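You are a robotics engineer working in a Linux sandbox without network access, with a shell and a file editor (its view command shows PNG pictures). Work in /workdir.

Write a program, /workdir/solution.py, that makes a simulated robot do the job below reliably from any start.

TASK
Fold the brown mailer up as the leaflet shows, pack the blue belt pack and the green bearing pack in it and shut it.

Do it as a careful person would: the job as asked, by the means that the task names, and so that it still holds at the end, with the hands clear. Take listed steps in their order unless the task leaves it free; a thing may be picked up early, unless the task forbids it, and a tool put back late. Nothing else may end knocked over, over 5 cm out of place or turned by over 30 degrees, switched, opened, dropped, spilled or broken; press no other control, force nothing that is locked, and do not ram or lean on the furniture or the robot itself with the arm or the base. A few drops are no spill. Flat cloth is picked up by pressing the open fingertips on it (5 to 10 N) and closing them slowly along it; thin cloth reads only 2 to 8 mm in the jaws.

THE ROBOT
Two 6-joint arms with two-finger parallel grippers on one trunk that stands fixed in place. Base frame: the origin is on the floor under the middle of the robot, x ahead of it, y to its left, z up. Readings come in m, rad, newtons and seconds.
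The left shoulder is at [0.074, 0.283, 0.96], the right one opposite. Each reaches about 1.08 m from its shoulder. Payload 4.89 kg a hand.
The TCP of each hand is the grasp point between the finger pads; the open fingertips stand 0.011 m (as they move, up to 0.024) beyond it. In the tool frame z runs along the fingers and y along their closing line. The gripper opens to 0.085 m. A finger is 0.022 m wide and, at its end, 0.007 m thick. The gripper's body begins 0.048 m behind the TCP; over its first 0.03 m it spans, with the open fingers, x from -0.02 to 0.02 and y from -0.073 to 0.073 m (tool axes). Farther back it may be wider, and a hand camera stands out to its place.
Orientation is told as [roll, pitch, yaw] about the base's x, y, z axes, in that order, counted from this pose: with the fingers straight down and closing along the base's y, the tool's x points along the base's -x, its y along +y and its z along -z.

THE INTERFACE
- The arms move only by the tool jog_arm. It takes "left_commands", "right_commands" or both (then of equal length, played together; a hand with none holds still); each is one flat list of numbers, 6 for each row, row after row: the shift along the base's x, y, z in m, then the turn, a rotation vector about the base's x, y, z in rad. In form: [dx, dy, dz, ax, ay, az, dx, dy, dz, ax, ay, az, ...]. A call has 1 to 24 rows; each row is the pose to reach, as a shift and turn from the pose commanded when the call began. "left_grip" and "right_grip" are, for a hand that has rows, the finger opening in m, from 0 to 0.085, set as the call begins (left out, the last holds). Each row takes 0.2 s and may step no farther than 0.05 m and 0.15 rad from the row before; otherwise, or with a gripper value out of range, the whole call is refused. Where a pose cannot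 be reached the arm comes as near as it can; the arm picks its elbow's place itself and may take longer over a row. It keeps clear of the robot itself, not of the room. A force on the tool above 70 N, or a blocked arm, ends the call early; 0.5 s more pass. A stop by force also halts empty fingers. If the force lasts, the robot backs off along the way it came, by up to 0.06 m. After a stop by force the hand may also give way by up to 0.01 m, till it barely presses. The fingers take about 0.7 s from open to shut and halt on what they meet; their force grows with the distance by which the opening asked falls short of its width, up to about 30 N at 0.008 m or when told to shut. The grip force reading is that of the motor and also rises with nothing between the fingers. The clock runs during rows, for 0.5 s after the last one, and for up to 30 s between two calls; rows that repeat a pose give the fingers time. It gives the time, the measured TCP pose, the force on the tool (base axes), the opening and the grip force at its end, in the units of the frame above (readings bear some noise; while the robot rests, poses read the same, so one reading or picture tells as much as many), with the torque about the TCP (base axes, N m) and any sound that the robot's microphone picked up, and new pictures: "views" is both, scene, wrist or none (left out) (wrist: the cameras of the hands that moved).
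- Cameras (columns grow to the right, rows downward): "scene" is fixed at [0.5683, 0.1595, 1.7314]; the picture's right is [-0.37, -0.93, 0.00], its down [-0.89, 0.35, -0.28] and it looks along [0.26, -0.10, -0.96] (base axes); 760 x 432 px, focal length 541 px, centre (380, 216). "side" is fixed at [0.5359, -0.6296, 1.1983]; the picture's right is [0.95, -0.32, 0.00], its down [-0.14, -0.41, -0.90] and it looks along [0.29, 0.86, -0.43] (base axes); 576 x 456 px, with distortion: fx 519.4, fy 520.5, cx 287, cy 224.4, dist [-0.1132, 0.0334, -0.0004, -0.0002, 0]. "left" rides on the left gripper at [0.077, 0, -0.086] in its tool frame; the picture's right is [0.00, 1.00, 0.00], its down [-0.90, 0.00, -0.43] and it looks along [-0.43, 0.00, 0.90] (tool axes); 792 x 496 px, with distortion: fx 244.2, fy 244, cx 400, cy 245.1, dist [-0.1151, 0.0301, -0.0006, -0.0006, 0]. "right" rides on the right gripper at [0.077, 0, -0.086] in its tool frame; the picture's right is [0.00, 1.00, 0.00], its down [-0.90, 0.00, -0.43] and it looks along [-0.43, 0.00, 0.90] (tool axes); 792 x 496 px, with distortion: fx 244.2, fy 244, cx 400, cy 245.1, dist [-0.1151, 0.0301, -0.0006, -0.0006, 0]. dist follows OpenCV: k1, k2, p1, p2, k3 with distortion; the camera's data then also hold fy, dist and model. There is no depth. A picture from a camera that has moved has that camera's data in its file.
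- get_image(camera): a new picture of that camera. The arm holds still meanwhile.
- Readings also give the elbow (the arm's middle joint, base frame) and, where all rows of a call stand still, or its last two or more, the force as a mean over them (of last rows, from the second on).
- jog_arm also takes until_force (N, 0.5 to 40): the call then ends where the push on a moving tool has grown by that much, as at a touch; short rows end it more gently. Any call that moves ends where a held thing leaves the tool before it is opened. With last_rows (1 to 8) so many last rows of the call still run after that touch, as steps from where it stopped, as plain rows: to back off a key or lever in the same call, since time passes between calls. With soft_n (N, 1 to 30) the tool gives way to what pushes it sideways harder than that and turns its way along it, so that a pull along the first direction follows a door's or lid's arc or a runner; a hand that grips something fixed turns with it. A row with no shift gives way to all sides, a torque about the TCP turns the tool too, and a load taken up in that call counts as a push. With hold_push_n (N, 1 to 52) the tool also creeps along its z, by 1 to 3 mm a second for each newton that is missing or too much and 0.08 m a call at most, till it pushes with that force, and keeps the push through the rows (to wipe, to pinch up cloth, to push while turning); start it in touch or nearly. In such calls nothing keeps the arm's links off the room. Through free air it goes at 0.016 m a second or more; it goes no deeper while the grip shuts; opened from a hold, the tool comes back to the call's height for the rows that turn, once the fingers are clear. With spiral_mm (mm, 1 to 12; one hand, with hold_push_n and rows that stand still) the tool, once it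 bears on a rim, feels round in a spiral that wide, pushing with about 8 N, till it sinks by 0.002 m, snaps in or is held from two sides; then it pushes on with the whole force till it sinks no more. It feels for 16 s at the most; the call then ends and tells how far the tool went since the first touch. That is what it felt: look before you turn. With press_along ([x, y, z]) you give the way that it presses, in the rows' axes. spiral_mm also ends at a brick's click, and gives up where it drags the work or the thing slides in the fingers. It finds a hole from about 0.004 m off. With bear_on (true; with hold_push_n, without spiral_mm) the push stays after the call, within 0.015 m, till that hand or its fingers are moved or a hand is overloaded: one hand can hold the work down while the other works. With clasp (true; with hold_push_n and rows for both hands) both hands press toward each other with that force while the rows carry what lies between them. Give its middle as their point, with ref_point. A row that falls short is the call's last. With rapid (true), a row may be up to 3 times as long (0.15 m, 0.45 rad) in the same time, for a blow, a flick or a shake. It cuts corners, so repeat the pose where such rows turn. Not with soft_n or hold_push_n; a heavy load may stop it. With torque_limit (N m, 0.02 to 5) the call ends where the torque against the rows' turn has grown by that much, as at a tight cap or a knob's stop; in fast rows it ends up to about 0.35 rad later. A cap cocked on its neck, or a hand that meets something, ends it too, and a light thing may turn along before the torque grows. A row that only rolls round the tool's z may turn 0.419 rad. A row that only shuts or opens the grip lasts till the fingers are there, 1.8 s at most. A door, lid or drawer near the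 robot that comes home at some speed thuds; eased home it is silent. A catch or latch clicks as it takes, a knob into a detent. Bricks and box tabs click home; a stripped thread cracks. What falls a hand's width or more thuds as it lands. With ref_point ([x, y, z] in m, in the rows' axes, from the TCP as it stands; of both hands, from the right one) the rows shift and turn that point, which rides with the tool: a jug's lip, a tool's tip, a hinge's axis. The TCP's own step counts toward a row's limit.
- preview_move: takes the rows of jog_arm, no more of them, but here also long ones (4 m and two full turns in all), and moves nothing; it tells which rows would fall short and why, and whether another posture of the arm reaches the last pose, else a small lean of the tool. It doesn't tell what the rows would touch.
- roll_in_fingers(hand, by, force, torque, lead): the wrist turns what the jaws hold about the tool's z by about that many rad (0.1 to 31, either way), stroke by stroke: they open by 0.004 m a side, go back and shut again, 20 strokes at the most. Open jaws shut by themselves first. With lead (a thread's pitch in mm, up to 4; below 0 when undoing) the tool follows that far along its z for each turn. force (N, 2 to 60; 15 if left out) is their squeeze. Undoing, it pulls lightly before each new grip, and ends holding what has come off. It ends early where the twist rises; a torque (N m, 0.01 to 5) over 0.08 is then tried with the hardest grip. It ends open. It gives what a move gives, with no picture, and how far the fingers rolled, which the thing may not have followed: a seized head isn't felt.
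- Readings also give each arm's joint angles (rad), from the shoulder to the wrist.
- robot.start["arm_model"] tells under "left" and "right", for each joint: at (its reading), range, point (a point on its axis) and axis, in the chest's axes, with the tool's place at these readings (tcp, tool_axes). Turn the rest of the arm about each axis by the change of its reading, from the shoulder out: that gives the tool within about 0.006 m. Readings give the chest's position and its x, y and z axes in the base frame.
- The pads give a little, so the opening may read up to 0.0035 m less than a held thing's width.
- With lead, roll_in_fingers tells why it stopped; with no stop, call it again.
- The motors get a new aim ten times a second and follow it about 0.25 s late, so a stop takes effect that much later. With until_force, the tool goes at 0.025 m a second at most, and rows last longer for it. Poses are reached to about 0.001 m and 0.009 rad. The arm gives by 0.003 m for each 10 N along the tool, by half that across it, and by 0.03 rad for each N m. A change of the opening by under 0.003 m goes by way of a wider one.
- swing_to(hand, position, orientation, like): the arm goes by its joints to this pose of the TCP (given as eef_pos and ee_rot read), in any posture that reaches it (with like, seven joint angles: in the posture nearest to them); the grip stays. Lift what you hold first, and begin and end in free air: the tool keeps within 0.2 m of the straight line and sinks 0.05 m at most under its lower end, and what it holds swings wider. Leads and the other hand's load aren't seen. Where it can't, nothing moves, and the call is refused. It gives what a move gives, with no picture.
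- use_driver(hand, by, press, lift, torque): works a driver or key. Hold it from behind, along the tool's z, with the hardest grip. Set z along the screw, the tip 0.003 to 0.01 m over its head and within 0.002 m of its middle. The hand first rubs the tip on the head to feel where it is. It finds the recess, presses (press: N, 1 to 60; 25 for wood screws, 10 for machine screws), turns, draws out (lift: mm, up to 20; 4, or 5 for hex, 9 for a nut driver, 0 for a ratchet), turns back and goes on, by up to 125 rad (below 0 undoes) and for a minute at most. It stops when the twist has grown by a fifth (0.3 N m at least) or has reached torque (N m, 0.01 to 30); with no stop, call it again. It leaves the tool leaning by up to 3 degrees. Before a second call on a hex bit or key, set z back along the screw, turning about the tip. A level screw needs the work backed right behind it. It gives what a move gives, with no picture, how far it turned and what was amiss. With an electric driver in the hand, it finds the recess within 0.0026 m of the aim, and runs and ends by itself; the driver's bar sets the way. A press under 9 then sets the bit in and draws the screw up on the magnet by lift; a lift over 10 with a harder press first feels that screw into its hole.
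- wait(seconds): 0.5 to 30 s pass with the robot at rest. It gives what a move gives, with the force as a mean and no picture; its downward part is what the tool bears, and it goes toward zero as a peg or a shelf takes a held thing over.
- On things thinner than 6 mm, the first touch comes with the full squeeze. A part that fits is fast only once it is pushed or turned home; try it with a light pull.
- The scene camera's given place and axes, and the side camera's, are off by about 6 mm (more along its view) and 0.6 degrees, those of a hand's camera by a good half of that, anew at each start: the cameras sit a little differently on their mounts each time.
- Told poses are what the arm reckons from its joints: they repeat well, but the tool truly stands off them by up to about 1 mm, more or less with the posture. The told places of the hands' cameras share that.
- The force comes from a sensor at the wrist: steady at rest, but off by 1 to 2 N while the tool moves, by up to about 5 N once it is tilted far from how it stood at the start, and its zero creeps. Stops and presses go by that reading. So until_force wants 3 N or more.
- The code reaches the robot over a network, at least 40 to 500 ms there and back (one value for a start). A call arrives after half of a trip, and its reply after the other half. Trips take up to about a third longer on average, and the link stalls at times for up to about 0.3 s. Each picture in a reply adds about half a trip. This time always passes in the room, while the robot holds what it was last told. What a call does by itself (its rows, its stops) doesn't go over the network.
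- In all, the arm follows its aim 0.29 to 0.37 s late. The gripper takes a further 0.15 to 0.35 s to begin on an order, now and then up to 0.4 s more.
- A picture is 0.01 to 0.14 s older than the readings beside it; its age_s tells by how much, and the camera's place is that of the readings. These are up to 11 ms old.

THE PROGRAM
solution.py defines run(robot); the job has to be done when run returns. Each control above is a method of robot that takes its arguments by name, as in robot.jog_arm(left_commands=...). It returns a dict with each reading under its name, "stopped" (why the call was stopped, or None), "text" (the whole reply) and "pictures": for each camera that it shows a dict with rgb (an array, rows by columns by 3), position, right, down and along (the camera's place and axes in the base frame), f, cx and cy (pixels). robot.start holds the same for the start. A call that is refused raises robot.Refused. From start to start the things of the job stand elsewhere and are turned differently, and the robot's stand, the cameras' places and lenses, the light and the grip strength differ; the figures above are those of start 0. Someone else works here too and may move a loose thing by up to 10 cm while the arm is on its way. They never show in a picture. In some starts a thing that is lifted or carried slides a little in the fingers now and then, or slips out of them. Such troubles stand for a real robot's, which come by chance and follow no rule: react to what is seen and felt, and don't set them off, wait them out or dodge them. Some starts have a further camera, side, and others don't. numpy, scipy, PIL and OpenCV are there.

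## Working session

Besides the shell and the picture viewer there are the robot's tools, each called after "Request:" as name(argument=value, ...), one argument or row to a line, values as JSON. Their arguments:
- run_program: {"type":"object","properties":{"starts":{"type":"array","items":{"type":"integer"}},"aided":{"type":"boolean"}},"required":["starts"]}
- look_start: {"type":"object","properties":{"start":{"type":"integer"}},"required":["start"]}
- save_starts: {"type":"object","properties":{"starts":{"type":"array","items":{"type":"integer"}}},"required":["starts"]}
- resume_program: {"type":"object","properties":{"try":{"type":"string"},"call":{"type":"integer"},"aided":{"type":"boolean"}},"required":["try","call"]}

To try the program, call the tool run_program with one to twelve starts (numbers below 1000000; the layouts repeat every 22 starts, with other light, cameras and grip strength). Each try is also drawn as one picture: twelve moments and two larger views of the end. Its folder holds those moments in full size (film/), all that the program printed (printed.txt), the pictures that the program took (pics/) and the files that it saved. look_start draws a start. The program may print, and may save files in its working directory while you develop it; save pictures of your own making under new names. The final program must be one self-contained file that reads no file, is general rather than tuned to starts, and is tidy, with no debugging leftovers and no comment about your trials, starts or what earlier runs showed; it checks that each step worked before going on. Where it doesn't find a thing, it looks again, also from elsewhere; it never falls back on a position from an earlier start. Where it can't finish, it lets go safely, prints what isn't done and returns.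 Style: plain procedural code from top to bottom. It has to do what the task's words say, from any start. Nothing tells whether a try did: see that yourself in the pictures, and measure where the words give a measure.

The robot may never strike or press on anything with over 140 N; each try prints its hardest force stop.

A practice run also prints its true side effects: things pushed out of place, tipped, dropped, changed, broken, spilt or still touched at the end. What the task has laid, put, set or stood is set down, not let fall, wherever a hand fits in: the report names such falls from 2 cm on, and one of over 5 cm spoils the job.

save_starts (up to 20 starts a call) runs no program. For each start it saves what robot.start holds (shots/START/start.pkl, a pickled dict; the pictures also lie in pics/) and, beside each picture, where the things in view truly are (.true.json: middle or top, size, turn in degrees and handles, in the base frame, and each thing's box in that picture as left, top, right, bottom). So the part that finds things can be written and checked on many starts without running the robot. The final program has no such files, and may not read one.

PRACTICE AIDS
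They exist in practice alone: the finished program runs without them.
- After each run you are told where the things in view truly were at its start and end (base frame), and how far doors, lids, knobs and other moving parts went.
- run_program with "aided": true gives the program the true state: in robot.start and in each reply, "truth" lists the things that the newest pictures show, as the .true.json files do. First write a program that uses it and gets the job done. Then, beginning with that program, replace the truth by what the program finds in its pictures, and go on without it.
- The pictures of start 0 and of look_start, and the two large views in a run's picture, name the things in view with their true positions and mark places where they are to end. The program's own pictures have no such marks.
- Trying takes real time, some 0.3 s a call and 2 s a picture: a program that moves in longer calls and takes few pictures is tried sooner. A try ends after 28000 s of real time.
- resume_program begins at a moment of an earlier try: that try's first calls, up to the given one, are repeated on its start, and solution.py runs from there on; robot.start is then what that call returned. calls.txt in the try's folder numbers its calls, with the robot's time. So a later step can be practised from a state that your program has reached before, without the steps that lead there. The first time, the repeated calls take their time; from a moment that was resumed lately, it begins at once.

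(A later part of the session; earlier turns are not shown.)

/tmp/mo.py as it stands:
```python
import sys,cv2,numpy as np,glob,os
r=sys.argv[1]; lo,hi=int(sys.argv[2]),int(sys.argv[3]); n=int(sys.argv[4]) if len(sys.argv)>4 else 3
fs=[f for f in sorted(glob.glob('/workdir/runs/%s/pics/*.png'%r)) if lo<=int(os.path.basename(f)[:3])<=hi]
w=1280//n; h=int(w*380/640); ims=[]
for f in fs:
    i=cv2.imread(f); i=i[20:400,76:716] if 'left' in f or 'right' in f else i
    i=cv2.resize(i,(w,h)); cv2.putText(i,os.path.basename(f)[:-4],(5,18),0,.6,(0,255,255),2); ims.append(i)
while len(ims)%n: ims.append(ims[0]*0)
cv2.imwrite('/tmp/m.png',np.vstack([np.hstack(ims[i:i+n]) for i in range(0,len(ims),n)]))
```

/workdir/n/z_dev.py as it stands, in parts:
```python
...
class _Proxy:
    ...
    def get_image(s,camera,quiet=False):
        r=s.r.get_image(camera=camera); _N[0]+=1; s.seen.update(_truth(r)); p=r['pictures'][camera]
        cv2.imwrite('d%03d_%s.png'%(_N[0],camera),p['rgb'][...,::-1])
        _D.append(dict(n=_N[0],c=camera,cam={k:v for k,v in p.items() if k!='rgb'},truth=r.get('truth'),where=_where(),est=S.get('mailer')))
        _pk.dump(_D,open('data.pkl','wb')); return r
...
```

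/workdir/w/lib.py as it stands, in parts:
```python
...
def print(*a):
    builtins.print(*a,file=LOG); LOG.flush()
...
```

View /tmp/m.png

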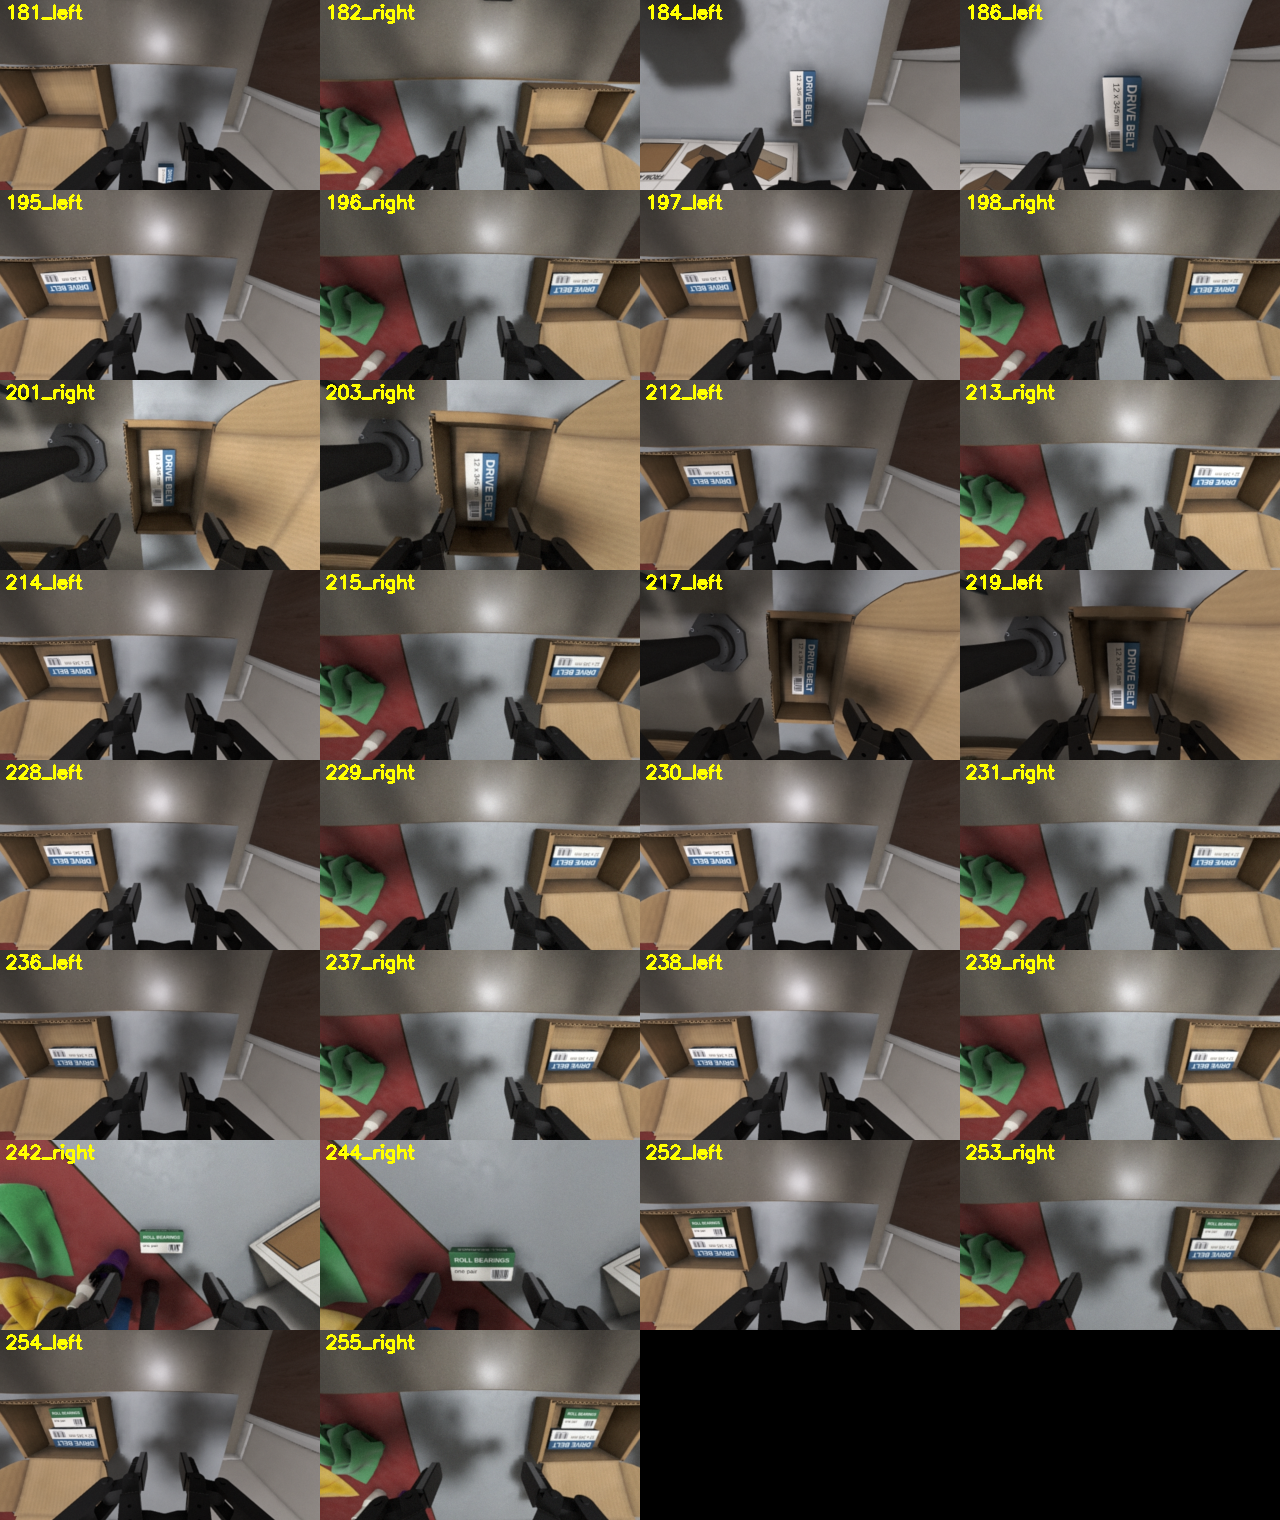

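```bash
cd /workdir; cat > solution.py <<'EOF'
def run(robot):
    s = robot.start
    print(s['text'])
    print([(t['name'], t['centre']) for t in s.get('truth') or [] if 'pack' in t['name']])
    r = robot.get_image(camera='left')
    print([(t['name'], t['centre']) for t in r.get('truth') or [] if 'pack' in t['name']])
EOF
awk '$1>95 {printf "%s %s %s; ", $1,$2,substr($4,1,1)}' runs/065_start163/calls.txt; echo; ls runs/065_start163/pics | grep png | tr '\n' ' '; echo; sed -n '/== prepare_sides/,/== roll_right/p' runs/066_start163/log.txt | cut -c1-150; sed -n '/^def lean_lid_back/,/^def release_roll/p' n/d_steps.py; python3 /tmp/mo.py 065_start163 120 260 3
```

```text
96 226.9 j; 97 231.4 j; 98 232.6 j; 99 232.8 g; 100 233.2 g; 101 237.7 j; 102 239.3 j; 103 241.6 j; 104 243.0 j; 105 243.2 g; 106 247.3 j; 107 247.5 g; 108 247.8 g; 109 251.7 j; 110 253.3 j; 111 255.6 j; 112 257.2 j; 113 257.4 g; 114 262.7 j; 115 266.6 j; 116 266.8 g; 117 270.5 j; 118 274.3 j; 119 275.3 j; 120 277.4 j; 121 278.6 j; 122 280.5 j; 123 281.6 j; 124 283.7 j; 125 284.7 j; 126 286.5 j; 127 287.6 j; 128 289.6 j; 129 290.7 j; 130 292.4 j; 131 294.6 j; 132 296.7 j; 133 298.4 j; 134 300.4 j; 135 302.4 j; 136 305.4 j; 137 308.1 j; 138 310.1 j; 139 312.3 j; 140 314.4 j; 141 317.0 j; 142 319.1 j; 143 321.6 j; 144 323.6 j; 145 326.2 j; 146 328.3 j; 147 330.7 j; 148 332.8 j; 149 335.4 j; 150 337.1 j; 151 343.0 j; 152 344.6 j; 153 350.6 j; 
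000_left.png 000_right.png 000_scene.png 000_side.png 001_scene.png 003_left.png 004_right.png 007_left.png 008_right.png 011_left.png 012_right.png 014_left.png 015_right.png 022_left.png 023_right.png 044_left.png 056_right.png 062_right.png 068_right.png 073_right.png 078_left.png 079_right.png 090_left.png 091_right.png 099_right.png 106_right.png 117_left.png 118_right.png 128_left.png 129_right.png 135_left.png 137_left.png 138_right.png 144_left.png 147_left.png 
== prepare_sides call 102 edge 619.6 96.7 -75.7
#103 226s turn_mailer R(312.5 -55.4 133.1) F(-1 -1 -1) w0.0/23 
#104 231s turn_mailer L(32.3 -62.9 35.4) F(0 -1 0) w30.0/0 
#105 233s turn_mailer L(32.2 -62.6 35.0) F(-0 0 1) w2.8/27 
#106 237s move_box L(32.1 -62.5 35.1) F(0 -0 1) w2.8/27 
#107 239s turn_mailer L(32.0 -62.5 35.7) F(0 -0 0) w30.0/0 
#108 244s turn_mailer L(-200.3 -0.5 136.0) F(0 -0 -0) w30.0/0 
#109 245s turn_mailer R(62.7 -311.6 133.0) F(-1 -0 -0) w0.0/23 
   LOOK #111 turn_mailer ok=1 a=0.79 (750 88 -32.1) off(0.1 1.8 0.2 t0) front=79 back=68(65) lo=33 lw=42 rw=54
#112 249s hold_ears R(91.9 13.3 23.3) F(-1 0 -2) w26.0/0 
#113 251s hold_ears R(89.9 14.0 23.5) F(-1 -0 -2) w3.2/27 
#114 254s hold_ears R(90.7 12.8 8.3) F(-2 -3 18) w2.8/28 
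#115 255s hold_ears R(90.9 13.3 8.4) F(-1 -3 5) w2.8/27 
   LOOK #116 hold_ears ok=1 a=0.78 (752 91 -33.1) off(0.4 4.1 1.4 t0) front=80(87) back=85(80) lw=42 rfe=90(84) rw=54
#117 259s free_ears R(70.8 -311.7 134.0) F(-1 -0 -1) w23.9/0 
   LOOK #119 hold_ears ok=1 a=0.83 (754 93 -32.1) off(0.1 1.9 0.4 t0) front=79 back=70 lo=33 lw=42 rw=54
#120 264s hold_ears R(91.6 16.5 24.3) F(-1 1 -2) w26.0/0 
#121 265s hold_ears R(89.4 17.1 23.5) F(-1 0 -2) w3.2/27 
#122 268s hold_ears R(90.4 16.0 8.6) F(-2 -4 19) w2.8/28 
#123 269s hold_ears R(90.5 16.6 8.5) F(-1 -4 5) w3.2/27 
   LOOK #124 hold_ears ok=1 a=0.85 (757 98 -33.1) off(0.2 2.8 0.6 t0) front=80(90) back=89 lw=42 rfe=89(84) rw=54
#125 275s lean_lid_back L(-30.1 135.7 52.6) F(1 -1 4) w0.0/22 
#126 278s lean_lid_back L(-200.1 -0.8 135.8) F(0 -0 0) w0.0/26 
   LOOK #127 prepare_sides ok=1 a=0.69 (755 98 -34.5) off(1.7 5.5 1.7 t0) front=80(87) back=89(82) lid=-54(-48) lw=42 rfe=89(84) rw=54
== roll_left call 127 edge 754.1 88.1 -34.1
#128 282s wrap_side L(-177.8 -3.9 55.3) F(-0 -1 1) w30.0/0 
#129 286s wrap_side L(-82.1 -4.5 47.4) F(-2 1 4) w59.2/1 
#130 287s wrap_side L(-74.6 -5.0 42.9) F(-1 1 4) w59.2/1 
#131 289s wrap_side L(-74.2 -4.3 43.1) F(-0 -2 3) w55.6/1 
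#132 290s wrap_side L(-75.9 -5.1 37.8) F(-0 1 4) w55.6/1 
#133 292s wrap_side L(-75.3 -5.2 36.3) F(0 -1 4) w46.1/1 
#134 293s wrap_side L(-75.6 -4.6 26.3) F(1 1 3) w46.1/1 
#135 295s wrap_side L(-75.5 -4.8 25.7) F(0 -0 2) w42.0/1 
#136 296s wrap_side L(-78.2 -4.6 17.2) F(1 -0 2) w42.4/2 
#137 298s wrap_side L(-78.1 -4.6 16.3) F(1 -1 3) w35.6/0 
#138 299s wrap_side L(-83.6 -4.8 14.8) F(2 -0 3) w35.6/1 
#139 301s wrap_side L(-83.4 -4.7 13.3) F(3 -0 1) w23.2/2 
#140 303s wrap_side L(-89.4 -4.2 14.6) F(4 2 0) w9.7/32 
#141 305s latch_side L(-89.3 -4.1 15.7) F(2 -0 -0) w13.6/1 
#142 307s latch_side L(-89.0 33.0 34.9) F(3 -2 2) w13.6/1 
#143 308s latch_side L(-89.4 33.5 23.8) F(2 -1 3) w13.6/1 TOUCH
#144 311s latch_side L(-89.7 33.6 24.3) F(1 -0 2) w9.2/5 
#145 313s pres/latch_side L(-89.8 33.2 22.9) F(-4 1 24) w9.2/5 
#146 315s latch_side R(91.0 16.6 9.3) F(-1 -0 -2) w23.9/0 
#147 318s pres/latch_side L(-88.2 32.4 19.8) F(-7 0 43) w9.7/6 heard: click, click
#148 320s pres/latch_side L(-88.3 32.4 20.5) F(1 -2 10) w9.7/31 
#149 324s free_ears R(79.7 -315.7 137.9) F(-1 -1 -1) w23.9/0 
#150 326s move_box L(-90.0 31.9 22.2) F(1 1 4) w9.7/31 
#151 328s pres/roll_left L(-89.9 32.0 21.6) F(1 2 8) w9.7/31 
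#152 331s roll_left R(197.0 0.6 135.5) F(1 0 -0) w23.9/0 
   LOOK #153 roll_left ok=1 a=0.75 (619 108 -90.3) off(-1.0 2.9 -0.2 t1) front=84 back=84 lid=-53(-50) lt=82(90) li=98(90) lw=41 rw=54(57)
== roll_right call 153 edge 618.6 96.8 -89.8
def lean_lid_back(h):
    """Bend the lid back, out of the way of the inner walls and the packs."""
    s, R = SIDE[h], lean(30, -90)
    arc = lambda a: tip((s * 30, 56.5 + 80 * sin(a) - 6 * cos(a), 59.5 + 80 * cos(a) + 6 * sin(a)), R)
    go(h, [tip((s * 150, 0, 170), R), tip((s * 30, 0, 150), R), arc(-10)] + [arc(a) for a in range(0, 101, 10)], 0)
    go(h, [arc(a) for a in range(95, 9, -15)] + [tip((s * 150, 0, 170), R), home(h)])


def inner_wall_point(bend, r):
    """A point r along the inner wall when that is bent so far from the outer wall, and the wall's normal."""
    top = min(0.62 * bend, 45 + 0.25 * bend)
    crease = vec(93.3 - 6.8 * sin(top), 59.5 + 6.8 * cos(top))
    return crease + r * vec(-sin(bend), cos(bend)), vec(cos(bend), sin(bend))


def wrap_side(h):
    """One open finger raises a side and rolls its inner wall over; then the jaws close on both walls."""
    s = SIDE[h]
    hand = lambda tilt: lean(tilt, outward(h)) @ ry(-15)
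    finger = lambda x, z, tilt=48, opening=59: tip((s * x, -4, z), hand(tilt), opening, (0, s * (opening / 2 + 3), -1))
    arc = lambda a: (93.3 + 99 * cos(a) + 4.5 * sin(a), 1.5 + 99 * sin(a) - 4.5 * cos(a))
    go(h, [finger(*p, 48, 30) for p in ((245, 120), (232, 42), (205, 42), arc(30), arc(45))], 30, pause=0)
    path = [finger(*arc(a)) for a in range(50, 91, 10)]
    for bend in range(10, 91, 10):
        point, normal = inner_wall_point(bend, np.interp(bend, [20, 50, 80, 90], [32, 22, 22, 30]))
        path.append(finger(*(point + 4.5 * normal), np.interp(bend, [60, 90], [48, 42])))
    go(h, path, 59)
    for bend in (100, 120, 135, 150, 165):
        point, normal = inner_wall_point(bend, np.interp(bend, [120, 150], [36, 48]))
        inner, outer = point + 1.5 * normal, vec(95.3, np.interp(bend, [120, 150], [24, 11]))
        span, middle = outer - inner, (outer + inner) / 2
        width = np.linalg.norm(span)
        pose = tip((s * middle[0], -4, middle[1]), hand(np.degrees(np.arctan2(-span[1], span[0]))), width)
        go(h, pose, pause=0)
        if np.linalg.norm(S['reply'][h + '_force']) > 25:
            raise GiveUp(f'the {h} inner wall is caught on its way down')
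        go(h, pose, width, pause=2)
    jaws = lambda z, tilt=0: tip((s * 89.5, -4, z), hand(tilt))
    for z in (15, 9, 9):
        go(h, jaws(z), 0, step=3, pause=3)
        for rocking in (jaws(z + 4), jaws(z + 2, 10), jaws(z + 2, -6), jaws(z + 2)):
            if opening_of(h) > 14:
                go(h, rocking, step=3, pause=2)
        if 6 < opening_of(h) < 14:
            return
        set_grip(h, 24)
        go(h, jaws(9))
    raise GiveUp(f'the {h} side did not roll over')


def latch_side(h, ear_hand=None):
    """With the jaws still round the roll, press it down with the palm until its tabs click home."""
    jaws = lambda y, z, tilt: tip((SIDE[h] * 89.5, y, z), lean(tilt, -90))
    set_grip(h, 13)
    go(h, [jaws(12, 27, 30), jaws(34, 34, 48)], step=8)
    go(h, jaws(34, 14, 48), until_force=8, pause=0)
    set_grip(h, 7)
    press(h, 25)
    if ear_hand:
        set_grip(ear_hand, 24)
    for attempt in range(4):
        if attempt:
            press(h, 12, 13)
            press(h, 6, 0)
            press(h, 6, 7.5)
        press(h, 45 if attempt < 2 else 52, pause=8)
        if S['clicks']:
            press(h, 8, 0)
            return
    raise GiveUp(f'the tabs of the {h} side did not click home')


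def roll_side(h, ear_hand=None):
    S['clicks'] = 0
    wrap_side(h)
    latch_side(h, ear_hand)
    square = ('outer', 'top', 'inner', 'front ear', 'back ear')
    S['mailer'] = {**S['mailer'], **{f'{h} {name}': 90.0 for name in square}, 'front': 88.0, 'back': 86.0}


def release_roll(h):
```

Request:
resume_program(
  try="065_start171",
  call=156,
  aided=true,
)

```text
start 171: the program ran to its end; ended at 343 s after 1 calls; force stops 0; side effects: belt pack was dropped, not set down; blue belt pack was let fall 7 cm into its place; picture: runs/067_start171/film.png
truly, at the start (base frame, m): brown mailer middle [0.767, 0.057, 0.741], turned -119.0 degrees; blue belt pack middle [0.936, 0.29, 0.748], turned 0.0 degrees; brown mailer inside top [0.77, 0.055, 0.743], turned -119.0 degrees; green bearing pack middle [0.927, -0.266, 0.748], turned 49.0 degrees; brown mailer right inner wall middle [0.675, -0.106, 0.741], turned to 0.0 degrees (shut 90.0, open 0.0); brown mailer right wall top middle [0.691, -0.078, 0.741], turned to 0.0 degrees (shut 90.0, open 0.0); brown mailer right outer wall middle [0.706, -0.05, 0.741], turned to -0.0 degrees (shut 90.0, open 0.0); brown mailer right front ear middle [0.637, -0.002, 0.741], turned to -0.0 degrees (shut 90.0, open 0.0); brown mailer right back ear middle [0.784, -0.085, 0.741], turned to 0.0 degrees (shut 90.0, open 0.0); brown mailer right lid wing middle [0.864, -0.117, 0.741], turned to 0.0 degrees (shut 90.0, open 0.0); green cloth middle [0.738, -0.449, 0.755], its own corners [[0.784, -0.405, 0.741], [0.672, -0.436, 0.741], [0.655, -0.507, 0.741], [0.863, -0.476, 0.741]], 30% lying open; brown mailer front wall middle [0.692, 0.099, 0.741], turned to 0.0 degrees (shut 90.0, open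 0.0); brown mailer left front ear middle [0.749, 0.198, 0.741], turned to -0.0 degrees (shut 90.0, open 0.0); purple dusting nozzle middle [0.902, -0.355, 0.779], turned -90.0 degrees; brown mailer back wall middle [0.841, 0.015, 0.741], turned to -0.0 degrees (shut 90.0, open 0.0); brown mailer lid middle [0.914, -0.026, 0.741], turned to -0.0 degrees (shut 90.0, open 0.0)
truly, at the end (base frame, m): brown mailer middle [0.672, 0.074, 0.741], turned -89.0 degrees; blue belt pack middle [0.664, 0.072, 0.751], turned -87.0 degrees; brown mailer inside top [0.676, 0.074, 0.743], turned -89.0 degrees; green bearing pack middle [0.927, -0.266, 0.748], turned 49.0 degrees; brown mailer front wall middle [0.614, 0.073, 0.77], turned to 87.2 degrees (shut 90.0, open 0.0); brown mailer back wall middle [0.728, 0.075, 0.771], turned to 90.4 degrees (shut 90.0, open 0.0); brown mailer left wall top middle [0.671, 0.164, 0.799], turned to 92.8 degrees (shut 90.0, open 0.0); brown mailer lid middle [0.771, 0.075, 0.833], turned to -52.8 degrees (shut 90.0, open 0.0); brown mailer right wall top middle [0.673, -0.016, 0.799], turned to 92.4 degrees (shut 90.0, open 0.0); brown mailer left inner wall middle [0.671, 0.16, 0.771], turned to 86.5 degrees (shut 90.0, open 0.0); brown mailer right inner wall middle [0.673, -0.012, 0.771], turned to 86.9 degrees (shut 90.0, open 0.0); brown mailer left outer wall middle [0.671, 0.168, 0.771], turned to 89.5 degrees (shut 90.0, open 0.0); brown mailer left front ear middle [0.638, 0.164, 0.77], turned to 89.5 degrees (shut 90.0, open 0.0); brown mailer right outer wall middle [0.673, -0.02, 0.771], turned to 89.5 degrees (shut 90.0, open 0.0); brown mailer left back ear middle [0.702, 0.165, 0.769], turned to 89.5 degrees (shut 90.0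, open 0.0); brown mailer right front ear middle [0.64, -0.017, 0.77], turned to 89.5 degrees (shut 90.0, open 0.0)
truly, parts that move: brown mailer right inner wall turns from 90 (shut) to 0 (open) degrees: 0 at the start, 0 to 108.4 on the way, 86.9 at the end; brown mailer right wall top turns from 90 (shut) to 0 (open) degrees: 0 at the start, 0 to 99 on the way, 92.4 at the end; brown mailer right outer wall turns from 90 (shut) to 0 (open) degrees: -0 at the start, -0 to 90.4 on the way, 89.5 at the end; brown mailer right front ear turns from 90 (shut) to 0 (open) degrees: -0 at the start, -17.9 to 158.1 on the way, 89.5 at the end; brown mailer right back ear turns from 90 (shut) to 0 (open) degrees: 0 at the start, -18.8 to 161.9 on the way, 89.5 at the end; brown mailer right lid wing turns from 90 (shut) to 0 (open) degrees: 0 at the start, 0 to 81.1 on the way, 53.3 at the end; brown mailer front wall turns from 90 (shut) to 0 (open) degrees: 0 at the start, -0.8 to 141.6 on the way, 87.2 at the end; brown mailer left front ear turns from 90 (shut) to 0 (open) degrees: -0 at the start, -17.9 to 158.6 on the way, 89.5 at the end
time_s: 342.7
left_eef_pos: [0.67, 0.0757, 0.8459]
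left_ee_rot: [0.0, 0.002, -1.555]
left_force: [0.4, -0.2, 0.7]
left_ft_torque: [0.04, 0.09, -0.01]
left_grip_width: 0.0
left_grip_force: 27.4
left_joint angles: [0.321, 0.651, 0.0, 1.487, 2.136, 1.573, -1.234]
left_elbow: [0.302, 0.3321, 1.298]
right_eef_pos: [0.6434, -0.1026, 0.9005]
right_ee_rot: [0.002, -0.002, 0.016]
right_force: [0.0, -0.1, -0.6]
right_ft_torque: [0.02, 0.01, -0.01]
right_grip_width: 0.0346
right_grip_force: 0.1
right_joint angles: [0.295, 0.51, 0.0, 1.564, 2.073, 1.571, 0.279]
right_elbow: [0.256, -0.3531, 1.331]
left joints allow a turn about the tool's z of: [1.745, -4.189]
chest position: [-0.0004, 0.0003, 0.9599]
chest axes: [[1.0, 0.0, 0.0005], [0.0, 1.0, 0.0], [-0.0005, 0.0, 1.0]]
stopped in row 1 (left hand): the held thing left the tool; the commanded pose is now the measured one
[('blue belt pack', [0.664, 0.072, 0.751]), ('green bearing pack', [0.927, -0.266, 0.748])]
[('blue belt pack', [0.664, 0.072, 0.751]), ('green bearing pack', [0.927, -0.266, 0.748])]
```

View /tmp/m.png

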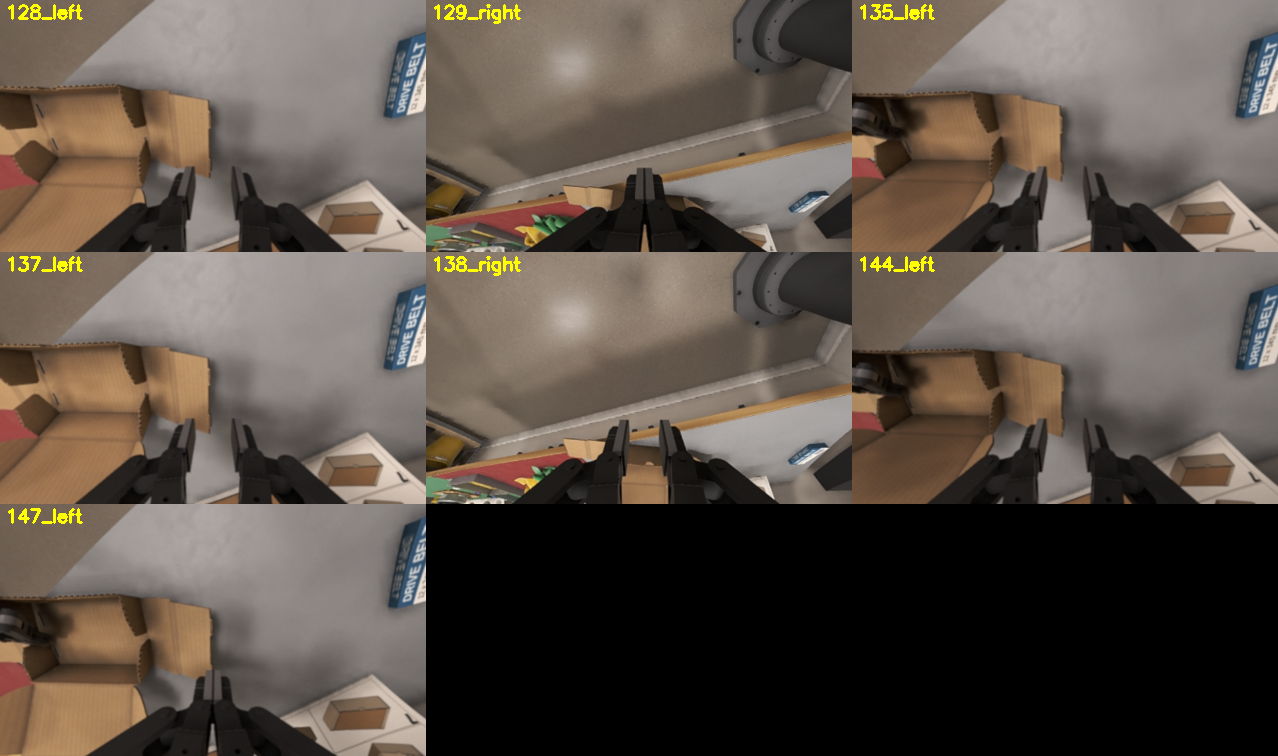

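```bash
cd /workdir; wc -l n/*.py; cat n/c_move.py
```

```text
    6 n/M.py
   74 n/a_base.py
  398 n/b_see.py
  305 n/c_move.py
    8 n/close.py
  834 n/d_steps.py
   86 n/dry.py
    6 n/ed.py
   12 n/ends.py
   55 n/mc.py
   14 n/mkds.py
   50 n/t.py
   27 n/tl.py
    5 n/tp.py
   91 n/z_dev.py
 1971 total

# ---------------------------------------------------------------- hands

def frame():
    """Axes and origin of the mailer's frame."""
    q = S['mailer']
    return rz(q['yaw']), vec(q['x'], q['y'], q['z'])


def to_base(point):
    M, origin = frame()
    return origin + M @ vec(*point)


def to_mailer(point):
    M, origin = frame()
    return M.T @ (point - origin)


def on_panel(name, point):
    """Where a point of the flat blank is now, in the mailer's frame."""
    turns, shifts = place_panels(S['mailer'])
    i = list(PANELS).index(name)
    return to_mailer(turns[i] @ vec(*point) + shifts[i])


def lean(tilt=0, toward=0, camera=-90):
    """A hand that leans toward one azimuth (0 right, -90 front), with its camera at another."""
    return turn(tilt * vec(-sin(toward), cos(toward), 0)) @ rz(camera - 180) @ DOWN


def outward(h):
    return 90 - 90 * SIDE[h]


def tip_depth(opening):
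    """How far the fingertips stand beyond the TCP."""
    return np.sqrt(57.5 ** 2 - (opening / 2 - 5.5) ** 2) - 33


def tip(point, R, opening=0, offset=(0, 0, 0)):
    """The pose that puts the middle of the fingertips, or a point offset from it, at a point of the mailer."""
    R = frame()[0] @ R
    return to_base(point) - R @ (vec(0, 0, tip_depth(opening)) + offset), R


def measured(h):
    reply = S['reply']
    R = Rotation.from_euler('xyz', reply[h + '_ee_rot']).as_matrix() @ DOWN
    return 1000 * vec(*reply[h + '_eef_pos']) - vec(0, 0, S['sag'][h]), R


def opening_of(h):
    return 1000 * S['reply'][h + '_grip_width']


def tip_of(h):
    p, R = measured(h)
    return to_mailer(p + R[:, 2] * tip_depth(min(85, opening_of(h))))


def shifted(pose, by):
    return pose[0] + frame()[0] @ vec(*by), pose[1]


def here(h, by=(0, 0, 0)):
    return shifted(S['aim'][h], by)


def between(a, b, t):
    return a[0] + t * (b[0] - a[0]), turn(t * rotvec_of(b[1] @ a[1].T)) @ a[1]


def rows_along(paths, step, pause):
    """Cut the hands' paths into rows of equal number."""
    rows = {h: [S['aim'][h]] for h in paths}
    for i in range(max(map(len, paths.values()))):
        legs = {h: (rows[h][-1], path[min(i, len(path) - 1)]) for h, path in paths.items()}
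        count = max(max(np.linalg.norm(b[0] - a[0]) / step, np.linalg.norm(rotvec_of(b[1] @ a[1].T)) / 8)
                    for a, b in legs.values())
        count = max(1, int(np.ceil(count - 1e-6)))
        for h, (a, b) in legs.items():
            rows[h] += [between(a, b, k / count) for k in range(1, count + 1)]
    return {h: r[1:] + r[-1:] * pause for h, r in rows.items()}


def stopping_point(h, poses):
    """The aim at which a move along these poses was stopped, and the row in which that lies."""
    p = measured(h)[0]
    spots = []
    for a, b in zip(poses, poses[1:]):
        d = b[0] - a[0]
        spots.append(between(a, b, np.clip((p - a[0]) @ d / max(d @ d, 1e-9), 0, 1)))
    i = int(np.argmin([np.linalg.norm(spot[0] - p) for spot in spots]))
    return (spots[i] if np.linalg.norm(spots[i][0] - p) < 3 else measured(h)), i


def play(rows, **options):
    """One call of jog_arm with these poses. Gives why it was stopped, and how many rows it has dealt with."""
    commands = {}
    for h, poses in rows.items():
        p0, R0 = S['aim'][h]
        commands[h + '_commands'] = [float(v) for p, R in poses
                                     for v in np.r_[(p - p0) / 1000, np.radians(rotvec_of(R @ R0.T))]]
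    reply = S['reply'] = S['robot'].jog_arm(**commands, **options)
    S['clicks'] += reply['text'].count('click')
    stopped, guarded = reply['stopped'] or '', 'until_force' in options
    short = re.search(r'out of reach.*?row (\d+).*?short by ([\d.]+) m and ([\d.]+) rad', reply['text'])
    overloaded = 'passed its limit' in stopped
    for h, poses in rows.items():
        S['aim'][h], done = stopping_point(h, [S['aim'][h]] + poses) if stopped else (poses[-1], len(poses))
        if short or overloaded or 'the measured one' in stopped and not guarded:
            S['aim'][h] = measured(h)
    if overloaded and not guarded or 'blocked' in stopped:
        raise GiveUp('an arm ran into something')
    if short and (float(short[2]) > 0.012 or float(short[3]) > 0.1):
        raise GiveUp('a pose was out of reach')
    return ('', int(short[1])) if short else (stopped, done)


def move(paths, grips=None, step=40, pause=1, carrying=False, **options):
    """Move the hands along their paths. False if a touch, or the loss of what is carried, ended it."""
    rows = rows_along({h: p if isinstance(p, list) else [p] for h, p in paths.items()}, step, pause)
    grips = {h + '_grip': float(w) / 1000 for h, w in (grips or {}).items() if w is not None}
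    while any(rows.values()):
        stopped, done = play({h: r[:24] for h, r in rows.items()}, **grips, **options)
        if stopped and (carrying or 'left the tool' not in stopped):
            return False
        rows, grips = {h: r[done:] for h, r in rows.items()}, {}
        if any(rows.values()):
            rows = rows_along(rows, step, 0)
    return True


def go(h, path, grip=None, **options):
    return move({h: path}, {h: grip}, **options)


def both(path_of, grip=None, **options):
    return move({h: path_of(h) for h in HANDS}, dict.fromkeys(HANDS, grip), **options)


def set_grip(h, grip):
    go(h, here(h), grip, pause=3)


def press(h, force, grip=None, pause=5):
    """Press straight down with this force, and keep it up until the hand is next moved."""
    go(h, here(h), grip, pause=pause, hold_push_n=force, bear_on=True, press_along=[0, 0, -1])
    S['aim'][h] = measured(h)


def bear_down(h, force):
    """Lower the hand onto what is just under it and hold that down."""
    if go(h, here(h, (0, 0, -25)), until_force=4, pause=0):
        raise GiveUp('nothing was under the hand that should hold the mailer')
    press(h, force)


def ease_off(h, grip=None, by=(0, 0, 16)):
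    """Take a pressing hand off its work, and note where it then truly is."""
    go(h, here(h, by), grip)
    S['aim'][h] = measured(h)


def edge_place(point):
    """How far a point lies along the table's edge and behind it."""
    yaw, on_edge = S['edge']
    return point[:2] @ vec(cos(yaw), sin(yaw)), (point[:2] - on_edge) @ vec(-sin(yaw), cos(yaw))


def station():
    """How far the mailer lies along the table's edge and behind it, and how far it is turned from it."""
    return *edge_place(to_base((0, 0, 0))), wrap(S['mailer']['yaw'] - S['edge'][0])


def by_edge(along, inset):
    """The point of the table that lies so far along its edge and behind it."""
    yaw, on_edge = S['edge']
    return rz(yaw) @ vec(along, on_edge @ vec(-sin(yaw), cos(yaw)) + inset, S['mailer']['z'])


def table_beside():
    """Whether the table stands at the robot's left and not before it."""
    return wrap(S['edge'][0] + 90) > 45


def sideways():
    """Whether the mailer faces the edge of such a table, and so turns its left side to the robot."""
    return table_beside() and station()[2] > -45


def aside():
    """A pose of the right hand off a table that stands beside the robot, with the mailer in view."""
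    return by_edge(640, -230) + vec(0, 0, 160), rz(S['edge'][0]) @ lean(20, -110, -110)


def home(h):
    return aside() if h == 'right' and sideways() else tip((SIDE[h] * 200, 0, 135), lean())


def glide(goal):
    """Move the model of the mailer to a station in small steps, pausing at each."""
    start, (x, y, _) = S['mailer'], by_edge(*goal[:2])
    change = {'x': x - start['x'], 'y': y - start['y'], 'yaw': goal[2] - station()[2]}
    for t in np.linspace(0, 1, 8):
        S['mailer'] = {**start, **{k: start[k] + t * d for k, d in change.items()}}
        yield


def move_box(h, goal, **options):
    """Slide and turn the mailer, which this hand grips, to a station."""
    point, R = to_mailer(S['aim'][h][0]), frame()[0].T @ S['aim'][h][1]
    go(h, [(to_base(point), frame()[0] @ R) for _ in glide(goal)], step=15, **options)


def wrist_of(h, pose):
    """Where the arm's first wrist joint is in this pose, counted from the middle of its shoulder."""
    p, R = pose
    wrist = p - 242 * R[:, 2] - SHOULDER[h]
    out = np.sqrt(max(wrist[0] ** 2 + wrist[1] ** 2 - 134 ** 2, 1))
    bearing = np.degrees(np.arctan2(wrist[1], wrist[0]) - SIDE[h] * np.arctan2(134, out))
    ahead, across = vec(cos(bearing), sin(bearing), 0), vec(-sin(bearing), cos(bearing), 0)
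    link = unit(np.cross(R[:, 2], across))
    return out * ahead + vec(0, 0, wrist[2]) - 100 * link * np.sign(link @ ahead)


def reach_to_spare(h, pose):
    """By how much the arm could still stretch in this pose."""
    return 817 - np.linalg.norm(wrist_of(h, pose))


def suits_arm(h, pose, margin):
    """Whether the arm takes this pose with ease, and keeps its wrist from what leans at the back of the table."""
    wrist = wrist_of(h, pose)
    back = 337 - margin + 0.53 * (SHOULDER[h][2] + wrist[2] - S['mailer']['z'])
    return (15 < reach_to_spare(h, pose) < 520 and edge_place(SHOULDER[h] + wrist)[1] < back
            and unit(wrist[:2]) @ unit(pose[1][:2, 0]) < 0.85)


def clearance(pose, opening):
    """Least distance between a hand in this pose and the edges of the mailer's panels."""
    p, R = pose
    turns, shifts = place_panels(S['mailer'])
    points = (np.einsum('nij,nj->ni', turns[RIM[0]], RIM[1]) + shifts[RIM[0]] - p) @ R
    points[:, 2] -= tip_depth(opening)
    half = opening / 2
    parts = [((0, 0, -18), (11, half + 10, 18)), ((0, 0, -48), (20, half / 2 + 36, 12)),
             ((0, 0, -80), (20, half / 7 + 62, 20)), ((0, 0, -200), (42, 48, 100)), ((72, 0, -112), (26, 24, 24))]
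    return min(np.linalg.norm(np.maximum(np.abs(points - middle) - size, 0), axis=1).min() for middle, size in parts)


# ---------------------------------------------------------------- looking

def take(*cameras):
    return [make_shot(c, S['robot'].get_image(camera=c)['pictures'][c]) for c in cameras]


def usual_slack(q):
    slack = {'x': 6, 'y': 6, 'yaw': 3}
    for name in list(PANELS)[1:]:
        slack[name] = 1 if abs(q[name]) < 4 else 2 if name.endswith(('top', 'inner')) else 6
    return slack


def look(*hands, **expected):
    """Find the mailer again from these hands. True if the folds named have come to the angles expected."""
    shots = S['shots'] = take(*(hands or HANDS))
    before = S['mailer']
    after = {**before, **{name.replace('_', ' '): angle for name, angle in expected.items()}}
    q, agree, _ = fit_mailer(shots, after, usual_slack(after))
    changed = True
    if expected and agree < 0.9:
        old, old_agree, _ = fit_mailer(shots, before, usual_slack(before))
        if old_agree > agree + 0.05 and max(abs(old[k] - after[k]) for k in PANELS) > 20:
            q, agree, changed = old, old_agree, False
    if agree < 0.6:
        q, agree = max([(q, agree), search_around(shots, after)], key=lambda f: f[1])
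    if agree < 0.4:
        if hands:
            return look(**expected)
        raise GiveUp('the mailer is not to be seen as it should be')
    S['mailer'] = q
    return changed


def search_around(shots, guess):
    """Fit a mailer that may have been moved by a hand's width."""
    fits = []
    for dx in range(-90, 91, 45):
        for dy in range(-90, 91, 45):
            start = {**guess, 'x': guess['x'] + dx, 'y': guess['y'] + dy}
            fits.append(fit_mailer(shots, start, {'x': 40, 'y': 40, 'yaw': 15}, (45, 30, 18, 10, 6))[:2])
    q = max(fits, key=lambda f: f[1])[0]
    return fit_mailer(shots, q, usual_slack(q))[:2]


def fold(change, cameras, what, **expected):
    """Make a fold and see that it is there; make it again if it is not."""
    for _ in range(3):
        change()
        if look(*cameras, **expected):
            return
    raise GiveUp(what + ' would not fold')
```

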